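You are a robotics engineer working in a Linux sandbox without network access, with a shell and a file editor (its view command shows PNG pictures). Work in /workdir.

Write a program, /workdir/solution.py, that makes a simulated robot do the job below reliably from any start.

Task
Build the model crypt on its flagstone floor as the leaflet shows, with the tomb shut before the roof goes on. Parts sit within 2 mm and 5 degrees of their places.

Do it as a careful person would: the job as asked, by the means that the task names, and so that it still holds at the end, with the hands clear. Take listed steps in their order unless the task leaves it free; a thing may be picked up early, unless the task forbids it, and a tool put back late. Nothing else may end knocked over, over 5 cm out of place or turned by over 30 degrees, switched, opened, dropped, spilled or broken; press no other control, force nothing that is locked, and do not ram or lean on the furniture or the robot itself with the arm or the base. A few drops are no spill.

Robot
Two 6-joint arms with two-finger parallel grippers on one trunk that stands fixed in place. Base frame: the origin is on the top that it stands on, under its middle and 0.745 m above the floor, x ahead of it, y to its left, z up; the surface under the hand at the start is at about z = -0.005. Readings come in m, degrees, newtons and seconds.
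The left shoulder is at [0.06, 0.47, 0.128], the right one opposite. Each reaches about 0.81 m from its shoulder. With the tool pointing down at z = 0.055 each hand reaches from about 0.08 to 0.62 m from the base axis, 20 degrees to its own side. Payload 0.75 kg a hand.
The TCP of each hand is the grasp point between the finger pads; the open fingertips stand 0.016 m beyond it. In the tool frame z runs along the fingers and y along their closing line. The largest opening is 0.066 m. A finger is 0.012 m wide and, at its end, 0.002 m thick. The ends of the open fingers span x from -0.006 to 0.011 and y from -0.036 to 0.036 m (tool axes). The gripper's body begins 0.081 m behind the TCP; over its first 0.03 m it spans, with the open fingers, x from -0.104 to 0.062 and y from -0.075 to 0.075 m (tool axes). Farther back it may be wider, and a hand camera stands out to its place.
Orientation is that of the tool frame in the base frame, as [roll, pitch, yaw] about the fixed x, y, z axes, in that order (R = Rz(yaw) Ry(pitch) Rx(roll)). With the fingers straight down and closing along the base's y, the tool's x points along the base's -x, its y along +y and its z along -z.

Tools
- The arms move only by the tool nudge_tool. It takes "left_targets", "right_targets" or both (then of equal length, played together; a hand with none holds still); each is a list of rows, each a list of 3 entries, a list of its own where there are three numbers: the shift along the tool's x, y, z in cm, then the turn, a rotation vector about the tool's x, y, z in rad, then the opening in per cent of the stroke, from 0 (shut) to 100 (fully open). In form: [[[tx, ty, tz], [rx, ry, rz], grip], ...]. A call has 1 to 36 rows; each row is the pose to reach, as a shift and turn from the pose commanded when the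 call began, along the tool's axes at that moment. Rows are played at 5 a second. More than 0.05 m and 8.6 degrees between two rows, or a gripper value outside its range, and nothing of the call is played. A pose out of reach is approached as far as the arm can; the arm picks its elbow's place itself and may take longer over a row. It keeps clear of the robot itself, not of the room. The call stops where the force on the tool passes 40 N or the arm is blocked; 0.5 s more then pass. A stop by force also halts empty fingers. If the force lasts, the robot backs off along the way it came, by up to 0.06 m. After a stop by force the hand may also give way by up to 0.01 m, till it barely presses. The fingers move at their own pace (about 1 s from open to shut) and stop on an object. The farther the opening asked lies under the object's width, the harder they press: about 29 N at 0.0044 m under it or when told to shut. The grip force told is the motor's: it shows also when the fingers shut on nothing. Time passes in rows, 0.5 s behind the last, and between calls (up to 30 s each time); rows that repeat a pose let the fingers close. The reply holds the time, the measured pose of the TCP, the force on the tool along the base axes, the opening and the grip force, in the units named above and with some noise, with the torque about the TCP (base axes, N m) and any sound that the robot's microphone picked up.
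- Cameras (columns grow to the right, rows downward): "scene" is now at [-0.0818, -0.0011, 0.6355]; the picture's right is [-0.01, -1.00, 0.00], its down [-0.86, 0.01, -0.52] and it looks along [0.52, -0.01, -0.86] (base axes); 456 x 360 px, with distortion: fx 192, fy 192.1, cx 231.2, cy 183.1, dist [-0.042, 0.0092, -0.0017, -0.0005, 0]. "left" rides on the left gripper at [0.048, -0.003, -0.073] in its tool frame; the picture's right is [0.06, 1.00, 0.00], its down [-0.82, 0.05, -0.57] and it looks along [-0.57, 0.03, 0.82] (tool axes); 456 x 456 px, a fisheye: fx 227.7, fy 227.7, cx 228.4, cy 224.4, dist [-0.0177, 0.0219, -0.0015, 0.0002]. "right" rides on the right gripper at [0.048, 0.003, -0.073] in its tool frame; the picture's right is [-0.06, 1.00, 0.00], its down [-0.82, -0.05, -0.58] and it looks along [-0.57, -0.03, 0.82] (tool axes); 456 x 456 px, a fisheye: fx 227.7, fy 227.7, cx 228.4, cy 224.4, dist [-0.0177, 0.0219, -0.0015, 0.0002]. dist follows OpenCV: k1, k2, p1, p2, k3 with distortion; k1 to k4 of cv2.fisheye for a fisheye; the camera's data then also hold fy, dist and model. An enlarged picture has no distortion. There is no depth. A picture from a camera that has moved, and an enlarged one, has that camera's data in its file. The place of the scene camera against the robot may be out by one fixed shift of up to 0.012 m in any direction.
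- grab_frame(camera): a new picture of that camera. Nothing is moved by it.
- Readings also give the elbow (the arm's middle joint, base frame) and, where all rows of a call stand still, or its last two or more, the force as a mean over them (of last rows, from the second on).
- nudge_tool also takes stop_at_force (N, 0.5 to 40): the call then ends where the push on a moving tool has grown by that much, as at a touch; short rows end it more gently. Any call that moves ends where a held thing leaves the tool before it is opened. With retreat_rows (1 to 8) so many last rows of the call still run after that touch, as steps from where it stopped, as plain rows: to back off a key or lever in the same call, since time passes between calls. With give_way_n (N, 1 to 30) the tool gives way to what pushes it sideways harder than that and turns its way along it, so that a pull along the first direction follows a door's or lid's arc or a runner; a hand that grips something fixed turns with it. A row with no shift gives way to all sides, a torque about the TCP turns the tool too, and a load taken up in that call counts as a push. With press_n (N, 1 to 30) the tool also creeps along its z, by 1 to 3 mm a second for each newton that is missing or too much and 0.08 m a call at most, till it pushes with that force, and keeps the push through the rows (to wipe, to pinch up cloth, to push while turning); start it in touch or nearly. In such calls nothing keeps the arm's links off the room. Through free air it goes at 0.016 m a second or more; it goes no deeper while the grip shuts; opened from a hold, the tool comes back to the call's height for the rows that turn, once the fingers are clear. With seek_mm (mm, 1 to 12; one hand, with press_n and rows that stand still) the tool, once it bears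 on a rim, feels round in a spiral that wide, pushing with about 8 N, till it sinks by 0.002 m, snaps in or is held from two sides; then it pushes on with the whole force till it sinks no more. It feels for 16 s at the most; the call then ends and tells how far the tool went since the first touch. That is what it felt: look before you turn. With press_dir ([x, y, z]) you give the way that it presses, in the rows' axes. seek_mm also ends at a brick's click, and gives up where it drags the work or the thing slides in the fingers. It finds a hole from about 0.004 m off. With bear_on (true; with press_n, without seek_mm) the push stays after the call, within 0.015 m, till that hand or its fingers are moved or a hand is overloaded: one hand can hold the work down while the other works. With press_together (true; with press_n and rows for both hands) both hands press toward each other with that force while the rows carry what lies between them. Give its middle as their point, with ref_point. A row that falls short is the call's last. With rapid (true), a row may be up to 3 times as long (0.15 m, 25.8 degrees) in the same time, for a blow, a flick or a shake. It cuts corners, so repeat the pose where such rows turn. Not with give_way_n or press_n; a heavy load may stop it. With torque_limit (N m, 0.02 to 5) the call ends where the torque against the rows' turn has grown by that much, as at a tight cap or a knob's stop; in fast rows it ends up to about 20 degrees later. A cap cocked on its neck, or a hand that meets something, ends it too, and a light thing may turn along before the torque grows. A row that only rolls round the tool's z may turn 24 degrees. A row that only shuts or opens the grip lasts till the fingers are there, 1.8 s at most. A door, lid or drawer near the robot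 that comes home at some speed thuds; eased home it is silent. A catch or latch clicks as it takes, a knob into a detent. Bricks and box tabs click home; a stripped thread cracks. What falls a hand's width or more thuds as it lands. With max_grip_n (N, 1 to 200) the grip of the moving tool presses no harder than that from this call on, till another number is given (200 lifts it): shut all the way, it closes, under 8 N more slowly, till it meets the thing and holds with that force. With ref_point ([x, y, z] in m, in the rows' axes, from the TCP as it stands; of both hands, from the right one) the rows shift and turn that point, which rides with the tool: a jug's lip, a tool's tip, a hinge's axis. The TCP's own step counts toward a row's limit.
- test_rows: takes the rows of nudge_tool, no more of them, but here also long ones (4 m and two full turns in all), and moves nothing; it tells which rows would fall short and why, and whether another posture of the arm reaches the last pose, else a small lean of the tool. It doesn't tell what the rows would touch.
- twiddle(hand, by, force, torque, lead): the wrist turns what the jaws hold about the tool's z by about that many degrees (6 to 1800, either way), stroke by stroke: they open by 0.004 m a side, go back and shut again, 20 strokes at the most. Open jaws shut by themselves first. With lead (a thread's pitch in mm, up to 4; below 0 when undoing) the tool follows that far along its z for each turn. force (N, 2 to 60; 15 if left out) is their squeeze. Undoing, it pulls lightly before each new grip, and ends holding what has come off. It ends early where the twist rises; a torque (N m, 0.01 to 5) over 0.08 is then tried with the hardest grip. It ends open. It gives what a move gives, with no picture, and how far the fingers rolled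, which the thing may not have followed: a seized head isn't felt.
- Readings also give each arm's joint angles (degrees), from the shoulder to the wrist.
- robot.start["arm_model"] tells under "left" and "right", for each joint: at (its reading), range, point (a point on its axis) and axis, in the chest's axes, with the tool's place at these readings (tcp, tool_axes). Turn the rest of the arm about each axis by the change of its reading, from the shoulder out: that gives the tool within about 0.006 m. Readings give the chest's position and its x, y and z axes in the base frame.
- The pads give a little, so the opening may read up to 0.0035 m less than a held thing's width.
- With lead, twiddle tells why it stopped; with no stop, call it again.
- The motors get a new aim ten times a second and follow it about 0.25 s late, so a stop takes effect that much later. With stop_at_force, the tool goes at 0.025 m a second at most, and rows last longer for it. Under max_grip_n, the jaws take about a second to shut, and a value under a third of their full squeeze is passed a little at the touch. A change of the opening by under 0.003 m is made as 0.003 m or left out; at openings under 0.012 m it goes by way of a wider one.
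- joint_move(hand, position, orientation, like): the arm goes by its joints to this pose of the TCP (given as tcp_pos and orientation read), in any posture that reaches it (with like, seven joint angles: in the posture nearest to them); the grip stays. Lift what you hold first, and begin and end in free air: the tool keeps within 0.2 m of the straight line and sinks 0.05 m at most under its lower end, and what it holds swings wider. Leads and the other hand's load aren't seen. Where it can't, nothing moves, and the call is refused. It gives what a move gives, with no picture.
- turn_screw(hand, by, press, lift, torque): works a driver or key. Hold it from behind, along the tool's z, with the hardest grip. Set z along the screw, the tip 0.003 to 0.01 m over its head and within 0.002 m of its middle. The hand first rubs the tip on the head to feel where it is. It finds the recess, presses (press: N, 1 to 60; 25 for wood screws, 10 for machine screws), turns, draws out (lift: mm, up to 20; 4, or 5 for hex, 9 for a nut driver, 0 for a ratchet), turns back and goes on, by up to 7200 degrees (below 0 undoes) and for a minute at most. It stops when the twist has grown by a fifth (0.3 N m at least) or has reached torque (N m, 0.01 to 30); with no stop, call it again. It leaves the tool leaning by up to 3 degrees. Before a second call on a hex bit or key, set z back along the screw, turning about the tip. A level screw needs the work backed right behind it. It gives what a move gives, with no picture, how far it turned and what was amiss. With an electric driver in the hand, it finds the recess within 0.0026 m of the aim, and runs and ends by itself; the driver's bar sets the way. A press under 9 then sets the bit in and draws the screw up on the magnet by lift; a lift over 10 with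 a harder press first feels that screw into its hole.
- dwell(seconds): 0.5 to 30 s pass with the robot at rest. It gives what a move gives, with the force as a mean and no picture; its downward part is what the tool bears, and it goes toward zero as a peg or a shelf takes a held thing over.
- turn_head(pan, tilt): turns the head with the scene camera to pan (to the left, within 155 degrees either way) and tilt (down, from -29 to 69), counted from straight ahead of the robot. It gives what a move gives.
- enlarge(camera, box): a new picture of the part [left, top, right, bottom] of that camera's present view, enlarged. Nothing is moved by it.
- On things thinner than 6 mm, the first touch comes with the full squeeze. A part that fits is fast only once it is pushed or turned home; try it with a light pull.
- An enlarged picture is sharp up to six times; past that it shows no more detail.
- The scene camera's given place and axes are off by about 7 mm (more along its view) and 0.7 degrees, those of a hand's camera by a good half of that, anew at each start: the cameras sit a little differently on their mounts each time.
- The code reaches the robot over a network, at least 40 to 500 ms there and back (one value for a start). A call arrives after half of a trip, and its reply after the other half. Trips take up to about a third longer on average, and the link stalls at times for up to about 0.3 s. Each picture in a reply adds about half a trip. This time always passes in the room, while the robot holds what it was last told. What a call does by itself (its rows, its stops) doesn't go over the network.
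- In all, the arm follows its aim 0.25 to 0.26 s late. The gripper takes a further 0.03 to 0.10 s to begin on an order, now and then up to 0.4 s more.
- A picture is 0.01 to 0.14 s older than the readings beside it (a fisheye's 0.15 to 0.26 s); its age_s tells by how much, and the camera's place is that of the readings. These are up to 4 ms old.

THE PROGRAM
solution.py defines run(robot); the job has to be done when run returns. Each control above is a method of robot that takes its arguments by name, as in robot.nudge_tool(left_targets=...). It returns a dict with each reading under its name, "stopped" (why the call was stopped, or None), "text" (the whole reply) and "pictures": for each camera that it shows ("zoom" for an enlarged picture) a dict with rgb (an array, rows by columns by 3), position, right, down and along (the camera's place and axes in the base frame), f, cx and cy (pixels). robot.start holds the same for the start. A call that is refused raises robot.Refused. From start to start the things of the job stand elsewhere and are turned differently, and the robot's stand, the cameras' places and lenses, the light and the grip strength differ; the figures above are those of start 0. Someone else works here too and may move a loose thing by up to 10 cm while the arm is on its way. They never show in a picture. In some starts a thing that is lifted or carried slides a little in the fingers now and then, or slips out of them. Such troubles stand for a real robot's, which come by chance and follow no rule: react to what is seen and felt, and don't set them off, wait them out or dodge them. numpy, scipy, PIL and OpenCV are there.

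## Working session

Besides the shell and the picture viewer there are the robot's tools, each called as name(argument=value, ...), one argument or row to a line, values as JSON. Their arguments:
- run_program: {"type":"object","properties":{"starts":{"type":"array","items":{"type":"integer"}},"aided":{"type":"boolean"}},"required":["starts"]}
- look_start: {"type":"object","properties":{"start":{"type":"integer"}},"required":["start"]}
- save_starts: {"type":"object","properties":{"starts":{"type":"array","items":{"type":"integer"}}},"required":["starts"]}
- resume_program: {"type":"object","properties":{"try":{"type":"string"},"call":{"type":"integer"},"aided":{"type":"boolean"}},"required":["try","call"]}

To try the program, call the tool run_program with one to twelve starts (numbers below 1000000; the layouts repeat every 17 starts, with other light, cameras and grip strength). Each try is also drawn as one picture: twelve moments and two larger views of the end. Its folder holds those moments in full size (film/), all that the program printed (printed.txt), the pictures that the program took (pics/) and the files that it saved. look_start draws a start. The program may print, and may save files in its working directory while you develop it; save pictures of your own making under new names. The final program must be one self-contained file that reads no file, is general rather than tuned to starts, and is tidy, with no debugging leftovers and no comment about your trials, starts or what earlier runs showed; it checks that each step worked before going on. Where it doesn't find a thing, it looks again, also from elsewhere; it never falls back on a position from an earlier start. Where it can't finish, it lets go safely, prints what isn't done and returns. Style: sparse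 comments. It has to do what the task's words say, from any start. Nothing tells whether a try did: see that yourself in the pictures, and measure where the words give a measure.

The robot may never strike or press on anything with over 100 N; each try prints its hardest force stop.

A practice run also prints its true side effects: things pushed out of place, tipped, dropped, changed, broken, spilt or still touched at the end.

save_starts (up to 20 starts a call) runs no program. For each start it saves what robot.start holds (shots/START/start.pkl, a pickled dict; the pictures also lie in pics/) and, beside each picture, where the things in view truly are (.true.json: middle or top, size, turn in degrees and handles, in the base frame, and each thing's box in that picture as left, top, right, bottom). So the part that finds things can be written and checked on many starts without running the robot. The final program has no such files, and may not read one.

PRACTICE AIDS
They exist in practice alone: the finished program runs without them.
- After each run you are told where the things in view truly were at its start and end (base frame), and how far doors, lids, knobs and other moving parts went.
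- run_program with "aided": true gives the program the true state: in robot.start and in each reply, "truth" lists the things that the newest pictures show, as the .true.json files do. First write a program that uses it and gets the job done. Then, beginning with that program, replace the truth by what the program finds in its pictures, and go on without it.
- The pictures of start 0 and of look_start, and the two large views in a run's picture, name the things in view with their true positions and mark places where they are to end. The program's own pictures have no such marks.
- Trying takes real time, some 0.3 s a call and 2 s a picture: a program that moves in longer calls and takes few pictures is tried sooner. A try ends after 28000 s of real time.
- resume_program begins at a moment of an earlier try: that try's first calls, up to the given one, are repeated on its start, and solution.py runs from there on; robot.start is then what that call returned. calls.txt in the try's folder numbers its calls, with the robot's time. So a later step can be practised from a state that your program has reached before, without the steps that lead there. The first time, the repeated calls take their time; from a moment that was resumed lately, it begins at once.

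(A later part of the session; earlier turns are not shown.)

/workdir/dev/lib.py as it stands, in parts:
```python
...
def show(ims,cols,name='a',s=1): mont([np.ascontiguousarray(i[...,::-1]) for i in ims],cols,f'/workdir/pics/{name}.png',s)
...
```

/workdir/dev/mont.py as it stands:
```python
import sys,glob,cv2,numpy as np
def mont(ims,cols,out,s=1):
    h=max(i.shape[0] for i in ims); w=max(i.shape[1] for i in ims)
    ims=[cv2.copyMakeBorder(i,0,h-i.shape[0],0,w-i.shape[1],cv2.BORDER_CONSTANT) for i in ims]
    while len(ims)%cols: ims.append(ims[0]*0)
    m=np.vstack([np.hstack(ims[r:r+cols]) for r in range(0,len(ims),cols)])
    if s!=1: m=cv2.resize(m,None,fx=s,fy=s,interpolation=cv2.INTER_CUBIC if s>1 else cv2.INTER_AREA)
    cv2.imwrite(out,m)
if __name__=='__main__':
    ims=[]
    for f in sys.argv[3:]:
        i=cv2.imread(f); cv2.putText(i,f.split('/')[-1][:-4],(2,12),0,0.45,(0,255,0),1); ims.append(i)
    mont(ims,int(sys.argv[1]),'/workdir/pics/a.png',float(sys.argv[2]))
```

```bash
cd /workdir; cat src/d_parts2.py src/e_fit.py | grep -v '#dev'
```

```text
UP = np.eye(3)
ON_SIDE, ON_END, ON_TOP = rx(math.pi / 2), ry(math.pi / 2), rx(math.pi)


class Kind:
    """A sort of thing.

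    fold: how often it repeats in a turn about z. rests: how it can lie. twin: a pose that looks much alike.
    holds: where fingers can pinch it, as axis, point and width in mm, the best first.
    hollows: sockets and slots as x, y, half length, half width and bottom in mm.
    drawn: the share of its lines that its shape has.
    """

    def __init__(self, name, shape, count, fold, rests=(UP,), holds=(), twin=None, hollows=None, drawn=0.9):
        self.name, self.shape, self.count, self.fold, self.drawn = name, shape, count, fold, drawn
        self.rests, self.holds, self.twin, self.hollows = rests, holds, twin, hollows
        self.turns = np.array([pose(R=rz(2 * math.pi * k / fold)) for k in range(fold)])

    def spun(self, R, step):
        """R turned about the vertical in steps of so many degrees, as far as that makes a difference."""
        return [rz(yaw * DEG) @ R for yaw in np.arange(0, 360 / (self.fold if abs(R[2, 2]) > 0.99 else 1), step)]

    def twins(self, T):
        likely = self.twin is not None and (T @ self.twin)[2, 2] > min(R[2, 2] for R in self.rests) - 0.8
        return [np.eye(4)] + [self.twin] * int(likely)

    def levelled(self, T):
        """T turned about the thing's middle until it stands or lies flat."""
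        ups = [e * axis for axis in UP for e in SIDES] + [unit(T[2, :3] * (1, 1, 0))] * (self.fold == ROUND)
        up = T[:3, :3] @ max(ups, key=lambda u: T[2, :3] @ u)
        return self.turned(T, unit(np.cross(up, EZ)) * math.acos(min(up[2], 1)))

    def turned(self, T, turn):
        return pose(apply(T, self.shape.middle), rot(turn) @ T[:3, :3]) @ pose(-self.shape.middle)

    def nearest(self, T, like):
        """Of the poses that are the same as T, the one nearest to like."""
        return max(T @ self.turns, key=lambda X: np.sum(X[:3, :3] * like[:3, :3]))


SOCKETS = list(itertools.product((-80, 0, 80), (-40, 40)))
RACK_SOCKETS = list(itertools.product((-52, 0, 52), (-27.5, 27.5)))
RACK_SLOTS = [(0, -50), (0, 0), (0, 50)]
ROUND = 24

FLOOR = Kind("floor", floor_shape(), 1, 1, twin=pose(R=rz(math.pi)), hollows=[(*at, 8, 8, -7) for at in SOCKETS])
LEAFLET = Kind("leaflet", leaflet_shape(), 1, 1)
PILLAR_RACK = Kind("pillar rack", rack_shape((156, 100), (12, 12), RACK_SOCKETS), 1, 2,
                   hollows=[(*at, 11, 11, 7) for at in RACK_SOCKETS])
WALL_RACK = Kind("wall rack", rack_shape((96, 145), (69.5, 11.5), RACK_SLOTS, FINE), 2, 2,
                 hollows=[(*at, 41, 12, 6) for at in RACK_SLOTS])
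TOMB = Kind("tomb", tomb_shape(), 1, 2, (UP, ON_END, ON_SIDE, ON_TOP), [(EX, (0, 0, 12), 26), (EY, (0, 0, 12), 46)],
            pose((0, 0, 0.02), ON_TOP), drawn=0.75)
LID = Kind("lid", lid_shape(), 1, 2, (UP, ON_END, ON_SIDE, ON_TOP), [(EX, (0, 0, 12), 28), (EY, (0, 0, 12), 48)],
           drawn=0.95)
WELL = Kind("well", well_shape(), 1, ROUND, (UP, ON_SIDE, ON_TOP), [(EY, (0, 0, 13), 32)], pose((0, 0, 0.022), ON_TOP))
PILLAR = Kind("pillar", pillar_shape(), 6, 4, (ON_SIDE, UP), [(EY, (0, 0, z), 20) for z in (37, 27, 47)],
              pose((0, 0, 0.056), ON_TOP))
WALL = Kind("wall", wall_shape(gap=21), 6, 2, (UP, ON_SIDE, ON_END),
            [(EY, (x, 0, 45), 10) for x in (0, -16, 16)]
            + [(e * EZ, (x, 0, 27), 54) for x in (0, -14, 14) for e in SIDES], pose((0, 0, 0.054), ON_TOP), drawn=0.55)
ROOF = Kind("roof", roof_shape(), 1, 2, holds=[(EX, (0, 0, 18), 22), (EY, (0, 0, 18), 22)],
            twin=pose(R=rz(math.pi / 2)), hollows=[(0, y, 31, 9, 6) for y in (-40, 40)])
BATTLEMENT = Kind("battlement", battlement_shape(), 2, 2, (UP, ON_SIDE, ON_TOP, ON_END),
                  [(EY, (0, 0, 13), 12), (EX, (0, 0, 13), 56)], drawn=0.65)
BRAZIER = Kind("brazier", brazier_shape(), 2, ROUND, (UP, ON_SIDE),
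               [(EY, (0, 0, 14), 21.5), (EY, (0, 0, 8), 20.5), (EY, (0, 0, 4), 20.5)], drawn=0.35)
PARTS = (ROOF, WALL, BATTLEMENT, TOMB, LID, WELL, BRAZIER, PILLAR)
TRUNK, HAND_BODY = trunk_shape(), hand_shape()
WALL_SHAPES = {name: wall_shape(opening) for name, opening in OPENINGS.items()}


class Thing:
    """A thing at the pose T. goal is set while it sits in its place; certain, once it was seen from close by."""

    def __init__(self, kind, T):
        self.kind, self.shape, self.name, self.T = kind, kind.shape, kind.name, T
        self.score, self.goal, self.tries, self.certain = 0.0, None, 0, False

    @property
    def middle(self):
        return apply(self.T, self.shape.middle)


class Goal:
    """A part's place on the floor, and how far above it the part first engages.

    hosts: the places that guide it. locks: the places whose parts can't come out once it is in.
    """

    def __init__(self, name, at, entry, hosts=(), turn=0):
        self.name, self.entry, self.hosts, self.locks = name, entry * MM, hosts, list(hosts)
        self.T = pose(np.multiply(at, MM), rz(turn * DEG))


def leaflet_steps():
    """The floor's x runs from the tomb to the well, and its doorstep is at -y."""
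    tomb = Goal("tomb", (-40, 0, -4), 4.3)
    pillars = {at: Goal("pillar", (*at, 0), 7.3) for at in SOCKETS}

    def around(*at):
        return [goal for socket, goal in pillars.items() if math.dist(socket, at) < 60]

    def wall(name, x, y):
        return Goal(name + " wall", (x, y, 0), 56, around(x, y), 0 if y else 90)

    walls = [[wall("plain", -40, 40), wall("window", 40, 40)],
             [wall("window", -80, 0), wall("plain", 80, 0)],
             [wall("barred", -40, -40), wall("door", 40, -40)]]
    lid, roof = Goal("lid", (-40, 0, 9), 7, [tomb]), Goal("roof", (-40, 0, 56), 7, around(-40, 0))
    roof.locks += [tomb, lid] + [pair[0] for pair in walls]
    return [[tomb, Goal("well", (40, 0, -4), 4.3)], [lid], list(pillars.values()), *walls, [roof],
            [Goal("battlement", (-40, y, 62), 4, [roof]) for y in (-40, 40)],
            [Goal("brazier", (80, y, 56), 7, around(80, y)) for y in (-40, 40)]]


STEPS = leaflet_steps()
GOALS = sum(STEPS, [])


# ---------------------------------------------------------------- fitting shapes to edges

def spread(shift, turn, axes=None):
    """Square root of a pose covariance, from deviations in mm and degrees along the given axes."""
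    axes = np.eye(3) if axes is None else axes
    return np.kron(np.eye(2), axes) * np.r_[np.ones(3) * shift * MM, np.ones(3) * turn * DEG]


def carried(L, arm):
    """The spread L of a rigid motion, taken at a point that lies arm away."""
    return np.r_[L[:3] + np.cross(L[3:].T, arm).T, L[3:]]


def root(C):
    w, v = np.linalg.eigh(C)
    return v * np.sqrt(np.maximum(w, 0))


def compact(L):
    return root(L @ L.T)


def covered(eye, pts, cover):
    """Which points are hidden by the cover, a list of shapes with their poses and margins."""
    hidden = np.zeros(len(pts), bool)
    if len(pts):
        axis = unit(pts.mean(0) - eye)
        cone = math.acos(min((unit(pts - eye) @ axis).min(), 1))
        for shape, T, grow in cover:
            d = apply(T, shape.middle) - eye
            far = math.sqrt(d @ d)
            if d @ axis > far * math.cos(cone + math.asin(min(1.1 * shape.radius / far, 1))):
                hidden |= shape.hides((eye - T[:3, 3]) @ T[:3, :3], (pts - T[:3, 3]) @ T[:3, :3], grow)
    return hidden


def purity(view, thing, T, cover):
    """The share of the lines within the thing's outline at T that are its own."""
    eye, shape = view.T[:3, 3], thing.shape
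    pixel = norm(apply(T, shape.middle) - eye) / view.f
    marks = apply(T, shape.seen(apply(inv(T), eye), 2 * pixel)[:, PLACE])
    drawn, (uv, weight) = view.project(marks), view.lines
    near = np.all((uv > drawn.min(0) - 3) & (uv < drawn.max(0) + 3), 1)
    gap, nearest = cKDTree(drawn).query(uv[near])
    rays = unit(view.rays(uv[near]))
    own, inside = gap < 1.5 + 0.6 * MM / pixel, covered(eye, eye + 2 * rays, [(shape, T, 0)])
    weight = weight[near] * ~covered(eye, eye + rays * norm(marks[nearest] - eye)[:, None], cover)
    return min((weight @ own + 5) / (weight @ (own | inside) + 5) / thing.kind.drawn, 1)


class Edges:
    """The edges that a picture shows across the visible marks of a shape at the pose T."""

    def __init__(self, view, shape, T, reach, cover=(), count=500):
        eye = view.T[:3, 3]
        pixel = norm(apply(T, shape.middle) - eye) / view.f
        m = shape.seen(apply(inv(T), eye), max(3 * pixel, shape.radius / 60))
        pts = apply(T, m[:, PLACE])
        uv = view.project(pts)
        along = view.project(pts + m[:, TANGENT] @ T[:3, :3].T * pixel) - uv
        keep = view.holds(uv, 3) & ((pts - eye) @ view.T[:3, 2] > 0.02) & (norm(along) > 0.12)
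        keep[keep] = ~covered(eye, pts[keep], cover)
        self.share = keep.sum() / max(len(m), 1)
        keep = thinned(np.flatnonzero(keep), count)
        self.n, self.reach = len(keep), reach
        self.marks, self.uv, pts, along = m[keep], uv[keep], pts[keep], along[keep]
        self.weight, along = np.minimum(norm(along), 1), unit(along)
        self.normal = np.c_[-along[:, 1], along[:, 0]]
        p = (pts - eye) @ view.T[:3, :3]
        g = np.c_[self.normal, -np.sum(self.normal * p[:, :2], 1) / p[:, 2]] * view.f / p[:, 2:] @ view.T[:3, :3].T
        self.J = np.c_[g, np.cross(pts - T[:3, 3], g)]
        dark = np.sign(np.sum(g * (self.marks[:, DARK] @ T[:3, :3].T), 1))
        self.at, self.strength = self.scan(view, along, dark)

    def scan(self, view, along, dark):
        """How far from each mark the strongest edges lie, and how strong they are."""
        s = np.arange(-self.reach - 2, self.reach + 3)
        grid = self.uv[:, None, None] + s[:, None] * self.normal[:, None, None]
        rows = sample(view.soft, grid + np.array([-1.5, 0, 1.5])[:, None, None] * along[:, None, None])
        profile = rows.mean(1)
        slope = (profile[:, 2:] - profile[:, :-2]) / 2
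        power = norm(slope)
        lengthwise = norm(rows[:, 2, 2:-2] - rows[:, 0, 2:-2]) / 3
        a, b, c = power[:, :-2], power[:, 1:-1], power[:, 2:]
        peak = (b > a) & (b >= c) & (slope[:, 1:-1].sum(2) * dark[:, None] <= 0)
        faint = view.grain + profile[:, 2:-2].mean(2) / 80
        strength = peak * b ** 2 / (b ** 2 + faint ** 2 + 3 * lengthwise ** 2) * (0.7 + 0.3 * b / (b + 15))
        halo = cv2.dilate(np.ascontiguousarray(b), np.ones((1, 9))) if self.n else b
        strength *= np.minimum(1, 4 * b / (halo + 1e-6))
        where = s[2:-2] + (a - c) / np.minimum(2 * (a - 2 * b + c), -1e-6) * peak
        top = np.argsort(-strength, 1)[:, :3 + self.reach // 3]
        return np.take_along_axis(where, top, 1), np.take_along_axis(strength, top, 1)

    def even_out(self):
        """Gives more weight to the few marks that alone tell something about the pose."""
        leverage = np.sum(self.J @ np.linalg.pinv(self.J.T * self.weight @ self.J, 1e-9) * self.J, 1)
        weight = self.weight * np.clip(leverage / np.median(leverage), 0.7, 8)
        self.weight = weight * self.weight.sum() / weight.sum()
        return self

    def support(self, d, blur):
        return self.strength * np.exp(-0.5 * ((self.at - (self.J @ d)[:, None]) / blur) ** 2)

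    def scores(self, D, blur):
        s = np.arange(-2 * self.reach - 1, 2 * self.reach + 2, dtype=np.float32) / 2
        table = (self.strength[..., None] * np.exp(-0.5 * ((self.at[..., None] - s) / blur) ** 2)).max(1)
        table[:, [0, -1]] = 0
        column = np.clip(2 * (self.J @ D) + len(s) // 2 + 0.5, 0, len(s) - 1).astype(int)
        return self.weight @ np.take_along_axis(table, column, 1)

    def equations(self, d, blur):
        w = self.support(d, blur)
        total = w.sum(1)
        aim = (w * self.at).sum(1) / (total + 1e-9)
        JW = self.J.T * self.weight * total / (total + 0.25)
        return JW @ self.J, JW @ aim


class Fit:
    """The pose near T, within the spread L, at which a shape's edges lie best on those of the pictures.

    sights lists pairs of a view and what covers it. share is the part of the edges that is in sight, and score
    the part of those that was found; sureness leaves out the fine joints, which also match one stone farther on.
    """

    PULL = 0.004

    def __init__(self, shape, T, L, sights, search=True, even=False):
        self.shape, self.T, self.L, self.sights, self.even = shape, T, L, sights, even
        self.score, self.sureness, self.share, self.n = 0.0, 0.0, 0.0, 0
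        self.x, self.found, self.edges, self.hits = np.zeros(L.shape[1]), [], None, None
        if search and self.gather(4, 300):
            self.search()
        self.refine()

    def gather(self, reach, count):
        T = moved(self.T, self.L @ self.x)
        found = [Edges(view, self.shape, T, reach, cover, count) for view, cover in self.sights]
        self.found = [e.even_out() if self.even else e for e in found if e.n >= 8]
        return self.found

    @property
    def total(self):
        return sum(e.weight.sum() for e in self.found)

    def support(self, y):
        return sum(e.weight @ e.support(self.L @ (y - self.x), 1.0).max(1) for e in self.found) / self.total

    def settle(self, y, blurs):
        L, x = self.L, self.x
        for blur in blurs:
            H, b = map(sum, zip(*[e.equations(L @ (y - x), blur) for e in self.found]))
            H, b = L.T @ H @ L / (2 * blur) ** 2, L.T @ b / (2 * blur) ** 2
            y = np.linalg.solve(H + np.eye(len(x)), b + H @ x)
        return y, H + np.eye(len(x))

    def fittest(self, Y, blur, metric):
        """Up to 20 of the columns of Y that match best and differ from each other."""
        value = sum(e.scores(self.L @ (Y - self.x[:, None]), blur) for e in self.found) / self.total
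        Y = Y[:, np.argsort(self.PULL * np.sum(Y * Y, 0) - value)[:300]]
        Z, elite = Y.T @ root(metric), []
        free = np.ones(len(Z), bool)
        while free.any() and len(elite) < 20:
            elite.append(np.argmax(free))
            free &= norm(Z - Z[elite[-1]]) > 0.8 * blur
        return Y[:, elite]

    def search(self):
        L, size, rng = self.L, len(self.x), np.random.default_rng(0)
        width = np.eye(size)
        for _ in range(2):
            doubt = max(np.percentile(norm(e.J @ L @ width), 85) for e in self.found)
            if doubt < 1.2 or not self.gather(int(min(3 * doubt + 3, 60)), 300):
                return
            Y = self.x[:, None] + 1.2 * width @ rng.normal(size=(size, 1200))
            Y[:, 0] = self.x
            metric = sum((e.J @ L).T @ (e.J @ L) for e in self.found) / sum(e.n for e in self.found)
            for blur in np.geomspace(np.clip(doubt / 3, 1.5, 5), 1.2, 4):
                top = self.fittest(Y, blur, metric)
                jitter = root(inv(4 * np.eye(size) + metric * 3 / blur ** 2))
                Y = np.c_[top, np.repeat(top, 30, 1) + jitter @ rng.normal(size=(size, 30 * top.shape[1]))]
            self.x = max((self.settle(y, (2, 1.5, 1.2, 1))[0] for y in top.T[:8]),
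                         key=lambda y: self.support(y) - self.PULL * y @ y)
            width = root(inv(np.eye(size) + metric * 40 / doubt ** 2))

    def refine(self):
        for blurs in ((2, 1.5, 1.2, 1), (1, 0.8, 0.7, 0.7)):
            if not self.gather(5, 700):
                return
            y, H = self.settle(self.x, blurs)
            self.hits = self.found[0].support(self.L @ (y - self.x), 1.0).max(1)
            score, self.x = self.support(y), y
        self.T, self.L = moved(self.T, self.L @ self.x), self.L @ root(inv(H))
        self.score, self.edges = score, self.found[0]
        self.n, self.share = sum(e.n for e in self.found), max(e.share for e in self.found)
        bold = self.edges.weight * (self.edges.marks[:, STYLE] != FINE)
        self.sureness = (bold @ self.hits + 8) / (bold.sum() + 20)


def best(fits, lead=0.0):
    """The best of the fits, the first being given a lead."""
    return max(fits, key=lambda fit: fit.score + lead * (fit is fits[0]))
```

run_program(
  starts=[152,153,154,155,156,157,158,159,160,161],
)

```text
start 152: the program ran to its end; ended at 1189 s after 644 calls; force stops 0; side effects: none; picture: runs/045_start152/film.png
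truly, at the start (base frame, m): crypt floor middle [0.393, -0.037, 0.008], turned -90.0 degrees; crypt pillar middle [0.22, 0.018, 0.035], turned -50.0 degrees; crypt pillar middle [0.199, -0.048, 0.035], turned -170.0 degrees; crypt pillar middle [0.124, 0.039, 0.001], turned 71.0 degrees; crypt pillar middle [0.26, 0.248, 0.042], turned -87.0 degrees; crypt pillar middle [0.213, 0.1, 0.035], turned -154.0 degrees; crypt pillar middle [0.275, 0.05, 0.035], turned 74.0 degrees; plain wall middle [0.446, 0.185, 0.033], turned -87.0 degrees; window wall middle [0.337, -0.25, 0.033], turned -87.0 degrees; window wall middle [0.396, 0.183, 0.033], turned -87.0 degrees; plain wall middle [0.287, -0.253, 0.033], turned -87.0 degrees; barred wall middle [0.346, 0.18, 0.033], turned -87.0 degrees; door wall middle [0.237, -0.255, 0.033], turned -87.0 degrees; stone tomb middle [0.3, 0.313, 0.01], turned -87.0 degrees; tomb lid middle [0.401, 0.319, 0.009], turned 150.0 degrees; stone well middle [0.117, 0.149, 0.002], turned 171.0 degrees
truly, at the end (base frame, m): crypt floor middle [0.393, -0.037, 0.008], turned -90.0 degrees; crypt pillar middle [0.439, -0.117, 0.043], turned -90.0 degrees; crypt pillar middle [0.358, -0.117, 0.043], turned 90.0 degrees; crypt pillar middle [0.358, -0.037, 0.043], turned -1.0 degrees; crypt pillar middle [0.358, 0.043, 0.043], turned -179.0 degrees; crypt pillar middle [0.438, 0.043, 0.043], turned -90.0 degrees; crypt pillar middle [0.438, -0.037, 0.043], turned 0.0 degrees; plain wall middle [0.398, -0.117, 0.043], turned 0.0 degrees; window wall middle [0.438, -0.077, 0.043], turned -89.0 degrees; plain wall middle [0.438, 0.003, 0.043], turned 90.0 degrees; barred wall middle [0.358, 0.003, 0.043], turned -90.0 degrees; door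 wall middle [0.358, -0.078, 0.043], turned -90.0 degrees; stone tomb middle [0.399, 0.003, 0.022], turned 90.0 degrees; tomb lid middle [0.399, 0.003, 0.035], turned 90.0 degrees; stone well middle [0.399, -0.077, 0.023], turned 135.0 degrees; crypt roof middle [0.398, 0.003, 0.09], turned -90.0 degrees
Looking again: the plain wall is not between the fingers
The crypt is built.

start 153: the program ran to its end; ended at 910 s after 560 calls; force stops 0; side effects: none; picture: runs/045_start153/film.png
truly, at the start (base frame, m): crypt floor middle [0.428, 0.026, 0.008], turned 89.0 degrees; crypt pillar middle [0.286, 0.022, 0.035], turned 66.0 degrees; crypt pillar middle [0.143, 0.215, 0.001], turned -32.0 degrees; crypt pillar middle [0.24, -0.036, 0.035], turned -88.0 degrees; crypt pillar middle [0.282, 0.321, 0.042], turned -88.0 degrees; crypt pillar middle [0.24, 0.136, 0.01], turned 36.0 degrees; crypt pillar middle [0.184, 0.104, 0.026], turned 97.0 degrees; plain wall middle [0.467, 0.255, 0.033], turned -88.0 degrees; window wall middle [0.351, -0.179, 0.033], turned -88.0 degrees; window wall middle [0.418, 0.254, 0.033], turned -88.0 degrees; plain wall middle [0.301, -0.18, 0.033], turned -88.0 degrees; barred wall middle [0.368, 0.252, 0.033], turned -88.0 degrees; door wall middle [0.251, -0.182, 0.033], turned -88.0 degrees; stone tomb middle [0.323, 0.386, 0.01], turned -88.0 degrees; tomb lid middle [0.47, 0.43, 0.01], turned -170.0 degrees; stone well middle [0.099, 0.324, 0.002], turned 124.0 degrees
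truly, at the end (base frame, m): crypt floor middle [0.428, 0.026, 0.008], turned 89.0 degrees; crypt pillar middle [0.383, 0.027, 0.043], turned 89.0 degrees; crypt pillar middle [0.463, 0.025, 0.043], turned 89.0 degrees; crypt pillar middle [0.381, -0.053, 0.043], turned -91.0 degrees; crypt pillar middle [0.465, 0.104, 0.043], turned -91.0 degrees; crypt pillar middle [0.461, -0.055, 0.043], turned -91.0 degrees; crypt pillar middle [0.385, 0.106, 0.043], turned 89.0 degrees; plain wall middle [0.425, 0.105, 0.043], turned -1.0 degrees; window wall middle [0.422, -0.054, 0.043], turned 179.0 degrees; window wall middle [0.384, 0.066, 0.043], turned -91.0 degrees; plain wall middle [0.382, -0.013, 0.043], turned -91.0 degrees; barred wall middle [0.462, -0.015, 0.043], turned -91.0 degrees; door wall middle [0.464, 0.064, 0.043], turned -91.0 degrees; stone tomb middle [0.422, -0.015, 0.022], turned 89.0 degrees; tomb lid middle [0.423, -0.015, 0.036], turned -91.0 degrees; stone well middle [0.424, 0.065, 0.023], turned 74.0 degrees
The crypt is built.

start 154: the program ran to its end; ended at 1795 s after 1004 calls; force stops 0; side effects: none; picture: runs/045_start154/film.png
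truly, at the start (base frame, m): crypt floor middle [0.4, 0.037, 0.011], turned 175.0 degrees; crypt pillar middle [0.173, 0.158, 0.029], turned 29.0 degrees; crypt pillar middle [0.177, 0.294, 0.029], turned -71.0 degrees; crypt pillar middle [0.139, 0.19, 0.004], turned -53.0 degrees; crypt pillar middle [0.283, 0.328, 0.045], turned -91.0 degrees; crypt pillar middle [0.256, 0.161, 0.038], turned 33.0 degrees; crypt pillar middle [0.221, 0.095, 0.038], turned 101.0 degrees; plain wall middle [0.465, 0.252, 0.036], turned -91.0 degrees; window wall middle [0.325, -0.175, 0.036], turned -91.0 degrees; window wall middle [0.415, 0.253, 0.036], turned -91.0 degrees; plain wall middle [0.275, -0.173, 0.036], turned -91.0 degrees; barred wall middle [0.365, 0.255, 0.036], turned -91.0 degrees; door wall middle [0.225, -0.172, 0.036], turned -91.0 degrees; stone tomb middle [0.319, 0.408, 0.013], turned -68.0 degrees; tomb lid middle [0.46, 0.387, 0.013], turned -15.0 degrees; stone well middle [0.208, 0.4, 0.014], turned -24.0 degrees
truly, at the end (base frame, m): crypt floor middle [0.4, 0.037, 0.011], turned 175.0 degrees; crypt pillar middle [0.397, -0.008, 0.046], turned -4.0 degrees; crypt pillar middle [0.324, 0.078, 0.046], turned -95.0 degrees; crypt pillar middle [0.317, -0.002, 0.046], turned 85.0 degrees; crypt pillar middle [0.403, 0.071, 0.046], turned -95.0 degrees; crypt pillar middle [0.483, 0.065, 0.046], turned 86.0 degrees; crypt pillar middle [0.477, -0.015, 0.046], turned 85.0 degrees; plain wall middle [0.436, -0.011, 0.046], turned 175.0 degrees; window wall middle [0.48, 0.025, 0.046], turned 86.0 degrees; window wall middle [0.357, -0.005, 0.046], turned -5.0 degrees; plain wall middle [0.32, 0.039, 0.046], turned -95.0 degrees; barred wall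 middle [0.443, 0.068, 0.046], turned -5.0 degrees; door wall middle [0.364, 0.075, 0.046], turned -5.0 degrees; stone tomb middle [0.44, 0.028, 0.025], turned 175.0 degrees; tomb lid middle [0.441, 0.027, 0.039], turned 175.0 degrees; stone well middle [0.359, 0.035, 0.026], turned -155.0 degrees
Looking again: the pillar is not where it was
The lid is out of its place.
Looking again: no way is found to the lid
The tomb is out of its place.
The crypt is built.

start 155: the program ran to its end; ended at 973 s after 597 calls; force stops 0; side effects: none; picture: runs/045_start155/film.png
truly, at the start (base frame, m): crypt floor middle [0.414, -0.023, 0.015], turned -8.0 degrees; crypt pillar middle [0.139, 0.236, 0.008], turned -72.0 degrees; crypt pillar middle [0.199, 0.13, 0.043], turned 177.0 degrees; crypt pillar middle [0.301, 0.094, 0.043], turned -28.0 degrees; crypt pillar middle [0.213, 0.045, 0.043], turned -125.0 degrees; crypt pillar middle [0.322, 0.113, 0.017], turned -109.0 degrees; crypt pillar middle [0.239, 0.147, 0.043], turned -15.0 degrees; plain wall middle [0.464, 0.241, 0.04], turned -85.0 degrees; window wall middle [0.374, -0.199, 0.04], turned -85.0 degrees; window wall middle [0.414, 0.236, 0.04], turned -85.0 degrees; plain wall middle [0.324, -0.204, 0.04], turned -85.0 degrees; barred wall middle [0.364, 0.231, 0.04], turned -85.0 degrees; door wall middle [0.274, -0.209, 0.04], turned -85.0 degrees; stone tomb middle [0.312, 0.362, 0.017], turned -85.0 degrees; tomb lid middle [0.412, 0.373, 0.017], turned -37.0 degrees; stone well middle [0.093, 0.272, 0.009], turned 106.0 degrees
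truly, at the end (base frame, m): crypt floor middle [0.414, -0.023, 0.015], turned -8.0 degrees; crypt pillar middle [0.5, 0.011, 0.051], turned 82.0 degrees; crypt pillar middle [0.42, 0.021, 0.051], turned 172.0 degrees; crypt pillar middle [0.489, -0.069, 0.051], turned -8.0 degrees; crypt pillar middle [0.409, -0.058, 0.051], turned -98.0 degrees; crypt pillar middle [0.33, -0.047, 0.051], turned -9.0 degrees; crypt pillar middle [0.341, 0.033, 0.051], turned -9.0 degrees; plain wall middle [0.38, 0.027, 0.05], turned -8.0 degrees; window wall middle [0.335, -0.007, 0.05], turned -98.0 degrees; window wall middle [0.459, 0.016, 0.05], turned 173.0 degrees; plain wall middle [0.494, -0.029, 0.05], turned 82.0 degrees; barred wall middle [0.37, -0.053, 0.05], turned 172.0 degrees; door wall middle [0.449, -0.063, 0.05], turned 173.0 degrees; stone tomb middle [0.376, -0.013, 0.029], turned 172.0 degrees; tomb lid middle [0.375, -0.013, 0.043], turned 172.0 degrees; stone well middle [0.454, -0.024, 0.03], turned 67.0 degrees
Looking again: the tomb is not between the fingers
The crypt is built.

start 156: the program ran to its end; ended at 1034 s after 605 calls; force stops 0; side effects: none; picture: runs/045_start156/film.png
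truly, at the start (base frame, m): crypt floor middle [0.438, -0.018, 0.007], turned -85.0 degrees; crypt pillar middle [0.283, -0.037, 0.034], turned -118.0 degrees; crypt pillar middle [0.277, -0.13, 0.034], turned -135.0 degrees; crypt pillar middle [0.32, -0.129, 0.034], turned 108.0 degrees; crypt pillar middle [0.151, -0.066, 0.0], turned -66.0 degrees; crypt pillar middle [0.236, 0.116, 0.034], turned 105.0 degrees; crypt pillar middle [0.316, 0.017, 0.034], turned -157.0 degrees; plain wall middle [0.463, 0.203, 0.032], turned -86.0 degrees; window wall middle [0.365, -0.235, 0.032], turned -86.0 degrees; window wall middle [0.414, 0.2, 0.032], turned -86.0 degrees; plain wall middle [0.315, -0.239, 0.032], turned -86.0 degrees; barred wall middle [0.364, 0.196, 0.032], turned -86.0 degrees; door wall middle [0.265, -0.242, 0.032], turned -86.0 degrees; stone tomb middle [0.303, 0.374, 0.009], turned -94.0 degrees; tomb lid middle [0.334, 0.311, 0.009], turned 157.0 degrees; stone well middle [0.14, 0.356, 0.001], turned 67.0 degrees
truly, at the end (base frame, m): crypt floor middle [0.438, -0.018, 0.007], turned -85.0 degrees; crypt pillar middle [0.403, -0.021, 0.042], turned -85.0 degrees; crypt pillar middle [0.491, -0.094, 0.042], turned -174.0 degrees; crypt pillar middle [0.411, -0.101, 0.042], turned 95.0 degrees; crypt pillar middle [0.483, -0.014, 0.042], turned -175.0 degrees; crypt pillar middle [0.476, 0.066, 0.042], turned 97.0 degrees; crypt pillar middle [0.396, 0.058, 0.042], turned -175.0 degrees; plain wall middle [0.479, 0.026, 0.042], turned -85.0 degrees; window wall middle [0.487, -0.054, 0.042], turned -85.0 degrees; plain wall middle [0.451, -0.097, 0.042], turned -174.0 degrees; barred wall middle [0.399, 0.019, 0.042], turned -84.0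 degrees; door wall middle [0.407, -0.062, 0.042], turned -84.0 degrees; stone tomb middle [0.439, 0.022, 0.021], turned -84.0 degrees; tomb lid middle [0.439, 0.022, 0.035], turned 96.0 degrees; stone well middle [0.447, -0.058, 0.022], turned -130.0 degrees; crypt roof middle [0.44, 0.022, 0.089], turned -84.0 degrees
The crypt is built.

start 157: the program ran to its end; ended at 1130 s after 616 calls; force stops 0; side effects: none; picture: runs/045_start157/film.png
truly, at the start (base frame, m): crypt floor middle [0.407, 0.009, 0.014], turned -99.0 degrees; crypt pillar middle [0.179, 0.167, 0.032], turned -97.0 degrees; crypt pillar middle [0.145, 0.237, 0.007], turned -112.0 degrees; crypt pillar middle [0.225, -0.026, 0.041], turned -155.0 degrees; crypt pillar middle [0.152, 0.104, 0.007], turned 64.0 degrees; crypt pillar middle [0.246, 0.001, 0.016], turned 62.0 degrees; crypt pillar middle [0.214, 0.091, 0.016], turned -14.0 degrees; plain wall middle [0.47, 0.22, 0.039], turned -86.0 degrees; window wall middle [0.368, -0.217, 0.039], turned -86.0 degrees; window wall middle [0.42, 0.217, 0.039], turned -86.0 degrees; plain wall middle [0.318, -0.22, 0.039], turned -86.0 degrees; barred wall middle [0.37, 0.214, 0.039], turned -86.0 degrees; door wall middle [0.268, -0.224, 0.039], turned -86.0 degrees; stone tomb middle [0.323, 0.371, 0.016], turned -3.0 degrees; tomb lid middle [0.417, 0.325, 0.016], turned -19.0 degrees; stone well middle [0.046, 0.26, 0.008], turned -21.0 degrees
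truly, at the end (base frame, m): crypt floor middle [0.406, 0.01, 0.014], turned -99.0 degrees; crypt pillar middle [0.464, 0.082, 0.049], turned -9.0 degrees; crypt pillar middle [0.451, 0.003, 0.049], turned 81.0 degrees; crypt pillar middle [0.359, -0.064, 0.049], turned -99.0 degrees; crypt pillar middle [0.438, -0.076, 0.049], turned 171.0 degrees; crypt pillar middle [0.372, 0.015, 0.049], turned -9.0 degrees; crypt pillar middle [0.385, 0.094, 0.049], turned 81.0 degrees; plain wall middle [0.458, 0.042, 0.049], turned -99.0 degrees; window wall middle [0.445, -0.037, 0.049], turned 80.0 degrees; window wall middle [0.425, 0.088, 0.049], turned -9.0 degrees; plain wall middle [0.399, -0.07, 0.049], turned 172.0 degrees; barred wall middle [0.378, 0.054, 0.049], turned -99.0 degrees; door wall middle [0.366, -0.025, 0.049], turned -99.0 degrees; stone tomb middle [0.418, 0.048, 0.028], turned 81.0 degrees; tomb lid middle [0.418, 0.048, 0.042], turned 81.0 degrees; stone well middle [0.406, -0.031, 0.029], turned 156.0 degrees
The crypt is built.

start 158: the program ran to its end; ended at 1178 s after 702 calls; force stops 0; side effects: none; picture: runs/045_start158/film.png
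truly, at the start (base frame, m): crypt floor middle [0.406, -0.002, 0.012], turned -94.0 degrees; crypt pillar middle [0.24, 0.271, 0.046], turned -91.0 degrees; crypt pillar middle [0.206, 0.062, 0.039], turned -177.0 degrees; crypt pillar middle [0.23, 0.121, 0.039], turned -7.0 degrees; crypt pillar middle [0.141, 0.236, 0.005], turned 80.0 degrees; crypt pillar middle [0.296, 0.121, 0.039], turned -138.0 degrees; crypt pillar middle [0.277, 0.068, 0.039], turned -173.0 degrees; plain wall middle [0.476, 0.197, 0.037], turned -91.0 degrees; window wall middle [0.342, -0.232, 0.037], turned -91.0 degrees; window wall middle [0.426, 0.197, 0.037], turned -91.0 degrees; plain wall middle [0.292, -0.232, 0.037], turned -91.0 degrees; barred wall middle [0.376, 0.197, 0.037], turned -91.0 degrees; door wall middle [0.242, -0.231, 0.037], turned -91.0 degrees; stone tomb middle [0.338, 0.333, 0.014], turned -91.0 degrees; tomb lid middle [0.443, 0.363, 0.013], turned -48.0 degrees; stone well middle [0.269, 0.381, 0.015], turned 175.0 degrees
truly, at the end (base frame, m): crypt floor middle [0.406, -0.002, 0.012], turned -94.0 degrees; crypt pillar middle [0.376, 0.081, 0.047], turned -94.0 degrees; crypt pillar middle [0.366, -0.079, 0.047], turned 176.0 degrees; crypt pillar middle [0.446, -0.084, 0.047], turned -4.0 degrees; crypt pillar middle [0.451, -0.004, 0.047], turned -4.0 degrees; crypt pillar middle [0.456, 0.075, 0.047], turned -93.0 degrees; crypt pillar middle [0.371, 0.001, 0.047], turned 176.0 degrees; plain wall middle [0.454, 0.035, 0.047], turned -94.0 degrees; window wall middle [0.449, -0.044, 0.047], turned -94.0 degrees; window wall middle [0.416, 0.078, 0.047], turned -4.0 degrees; plain wall middle [0.406, -0.082, 0.047], turned 177.0 degrees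; barred wall middle [0.373, 0.04, 0.047], turned -94.0 degrees; door wall middle [0.368, -0.04, 0.047], turned -93.0 degrees; stone tomb middle [0.414, 0.038, 0.026], turned 86.0 degrees; tomb lid middle [0.414, 0.038, 0.039], turned -94.0 degrees; stone well middle [0.408, -0.041, 0.027], turned -139.0 degrees
Looking again: no way is found to the tomb
Looking again: the arm stopped: out of reach
The crypt is built.

start 159: the program ran to its end; ended at 859 s after 611 calls; force stops 0; side effects: none; picture: runs/045_start159/film.png
truly, at the start (base frame, m): crypt floor middle [0.335, -0.003, 0.017], turned -88.0 degrees; crypt pillar middle [0.29, 0.14, 0.044], turned -105.0 degrees; crypt pillar middle [0.233, 0.129, 0.044], turned -73.0 degrees; crypt pillar middle [0.228, -0.045, 0.044], turned -143.0 degrees; crypt pillar middle [0.157, 0.238, 0.01], turned 49.0 degrees; crypt pillar middle [0.226, 0.042, 0.044], turned -40.0 degrees; crypt pillar middle [0.144, -0.142, 0.01], turned -80.0 degrees; plain wall middle [0.468, 0.217, 0.042], turned -88.0 degrees; window wall middle [0.351, -0.217, 0.042], turned -88.0 degrees; window wall middle [0.418, 0.215, 0.042], turned -88.0 degrees; plain wall middle [0.301, -0.219, 0.042], turned -88.0 degrees; barred wall middle [0.368, 0.213, 0.042], turned -88.0 degrees; door wall middle [0.251, -0.22, 0.042], turned -88.0 degrees; stone tomb middle [0.321, 0.378, 0.019], turned 121.0 degrees; tomb lid middle [0.51, 0.338, 0.018], turned 158.0 degrees; stone well middle [0.149, 0.015, 0.011], turned -48.0 degrees
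truly, at the end (base frame, m): crypt floor middle [0.335, -0.003, 0.017], turned -88.0 degrees; crypt pillar middle [0.377, 0.078, 0.052], turned -178.0 degrees; crypt pillar middle [0.297, 0.076, 0.052], turned -89.0 degrees; crypt pillar middle [0.38, -0.001, 0.052], turned -177.0 degrees; crypt pillar middle [0.383, -0.081, 0.052], turned -88.0 degrees; crypt pillar middle [0.3, -0.004, 0.052], turned -88.0 degrees; crypt pillar middle [0.302, -0.084, 0.052], turned -178.0 degrees; plain wall middle [0.378, 0.039, 0.052], turned -88.0 degrees; window wall middle [0.381, -0.041, 0.052], turned -87.0 degrees; window wall middle [0.337, 0.077, 0.052], turned 2.0 degrees; plain wall middle [0.342, -0.082, 0.052], turned -178.0 degrees; barred wall middle [0.298, 0.035, 0.052], turned -88.0 degrees; door wall middle [0.301, -0.044, 0.052], turned -88.0 degrees; stone tomb middle [0.338, 0.037, 0.031], turned 92.0 degrees; tomb lid middle [0.338, 0.037, 0.044], turned 92.0 degrees; stone well middle [0.342, -0.042, 0.032], turned -58.0 degrees
Looking again: the arm stopped: out of reach
The crypt is built.

start 160: the program ran to its end; ended at 1042 s after 563 calls; force stops 0; side effects: none; picture: runs/045_start160/film.png
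truly, at the start (base frame, m): crypt floor middle [0.308, -0.03, 0.008], turned 170.0 degrees; crypt pillar middle [0.151, 0.105, 0.026], turned 146.0 degrees; crypt pillar middle [0.118, 0.21, 0.001], turned 4.0 degrees; crypt pillar middle [0.175, 0.152, 0.035], turned -43.0 degrees; crypt pillar middle [0.11, 0.247, 0.001], turned -117.0 degrees; crypt pillar middle [0.108, 0.019, 0.001], turned -118.0 degrees; crypt pillar middle [0.226, 0.104, 0.035], turned -115.0 degrees; plain wall middle [0.445, 0.245, 0.033], turned -91.0 degrees; window wall middle [0.306, -0.182, 0.033], turned -91.0 degrees; window wall middle [0.396, 0.246, 0.033], turned -91.0 degrees; plain wall middle [0.256, -0.181, 0.033], turned -91.0 degrees; barred wall middle [0.346, 0.247, 0.033], turned -91.0 degrees; door wall middle [0.206, -0.18, 0.033], turned -91.0 degrees; stone tomb middle [0.316, 0.411, 0.01], turned 152.0 degrees; tomb lid middle [0.45, 0.44, 0.009], turned -42.0 degrees; stone well middle [0.071, 0.325, 0.002], turned 159.0 degrees
truly, at the end (base frame, m): crypt floor middle [0.309, -0.03, 0.008], turned 170.0 degrees; crypt pillar middle [0.301, -0.074, 0.043], turned 170.0 degrees; crypt pillar middle [0.38, -0.088, 0.043], turned 81.0 degrees; crypt pillar middle [0.236, 0.018, 0.043], turned -100.0 degrees; crypt pillar middle [0.394, -0.01, 0.043], turned -10.0 degrees; crypt pillar middle [0.222, -0.061, 0.043], turned 80.0 degrees; crypt pillar middle [0.315, 0.004, 0.043], turned -102.0 degrees; plain wall middle [0.229, -0.021, 0.043], turned -100.0 degrees; window wall middle [0.262, -0.067, 0.043], turned 170.0 degrees; window wall middle [0.386, -0.049, 0.043], turned 80.0 degrees; plain wall middle [0.34, -0.081, 0.043], turned 169.0 degrees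; barred wall middle [0.354, -0.003, 0.043], turned -10.0 degrees; door wall middle [0.275, 0.011, 0.043], turned 171.0 degrees; stone tomb middle [0.347, -0.042, 0.022], turned -10.0 degrees; tomb lid middle [0.348, -0.043, 0.035], turned 170.0 degrees; stone well middle [0.268, -0.028, 0.023], turned -85.0 degrees
The crypt is built.

start 161: the program ran to its end; ended at 1105 s after 635 calls; force stops 0; side effects: none; picture: runs/045_start161/film.png
truly, at the start (base frame, m): crypt floor middle [0.341, 0.055, 0.012], turned -86.0 degrees; crypt pillar middle [0.171, 0.318, 0.03], turned 116.0 degrees; crypt pillar middle [0.209, 0.093, 0.039], turned 87.0 degrees; crypt pillar middle [0.23, 0.231, 0.046], turned -86.0 degrees; crypt pillar middle [0.25, 0.157, 0.014], turned -170.0 degrees; crypt pillar middle [0.146, 0.201, 0.005], turned 90.0 degrees; crypt pillar middle [0.178, 0.158, 0.03], turned 70.0 degrees; plain wall middle [0.464, 0.28, 0.037], turned -86.0 degrees; window wall middle [0.367, -0.158, 0.037], turned -86.0 degrees; window wall middle [0.414, 0.277, 0.037], turned -86.0 degrees; plain wall middle [0.317, -0.162, 0.037], turned -86.0 degrees; barred wall middle [0.364, 0.273, 0.037], turned -86.0 degrees; door wall middle [0.267, -0.166, 0.037], turned -86.0 degrees; stone tomb middle [0.301, 0.411, 0.014], turned -55.0 degrees; tomb lid middle [0.44, 0.415, 0.014], turned -156.0 degrees; stone well middle [0.184, 0.448, 0.015], turned -3.0 degrees
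truly, at the end (base frame, m): crypt floor middle [0.341, 0.055, 0.012], turned -86.0 degrees; crypt pillar middle [0.38, 0.138, 0.047], turned 94.0 degrees; crypt pillar middle [0.312, -0.027, 0.047], turned 94.0 degrees; crypt pillar middle [0.3, 0.133, 0.047], turned -85.0 degrees; crypt pillar middle [0.386, 0.059, 0.047], turned 4.0 degrees; crypt pillar middle [0.392, -0.021, 0.047], turned -86.0 degrees; crypt pillar middle [0.306, 0.053, 0.047], turned 94.0 degrees; plain wall middle [0.383, 0.099, 0.047], turned -86.0 degrees; window wall middle [0.34, 0.136, 0.047], turned 4.0 degrees; window wall middle [0.389, 0.019, 0.047], turned -85.0 degrees; plain wall middle [0.352, -0.023, 0.047], turned -176.0 degrees; barred wall middle [0.303, 0.093, 0.047], turned -86.0 degrees; door wall middle [0.309, 0.013, 0.047], turned -85.0 degrees; stone tomb middle [0.344, 0.095, 0.026], turned -86.0 degrees; tomb lid middle [0.344, 0.095, 0.04], turned -86.0 degrees; stone well middle [0.349, 0.016, 0.027], turned -131.0 degrees
The crypt is built.
```

```bash
cd /workdir; cp solution.py dev/final_045.py; ls runs/045_start154 runs/045_start154/film; ls runs/045_start154/pics | wc -l; ls runs/045_start154/pics | tail -4; cat > dev/ends.py <<'E'
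from lib import *
ims=[]
for r in sorted(glob.glob('/workdir/runs/%s*'%sys.argv[1])):
    f=sorted(glob.glob(r+'/pics/*.png'),key=lambda p:int(os.path.basename(p).split('_')[0]))[-1]
    im=cv2.resize(cv2.imread(f)[...,::-1],(400,400),interpolation=cv2.INTER_AREA); cv2.putText(im,r[-3:],(3,22),0,.8,(255,255,0),2); ims.append(im)
show(ims,5)
E
rm -f pics/a.png; cd dev; python3 ends.py 045 && echo ok
```

```text
runs/045_start154:
calls.txt
film
film.png
pics
printed.txt
solution.py

runs/045_start154/film:
00_0s.png
01_63s.png
02_125s.png
03_187s.png
04_278s.png
05_389s.png
06_603s.png
07_833s.png
08_1058s.png
09_1240s.png
10_1537s.png
11_1795s.png
754
998_zoom.json
998_zoom.png
999_zoom.json
999_zoom.png
ok
```

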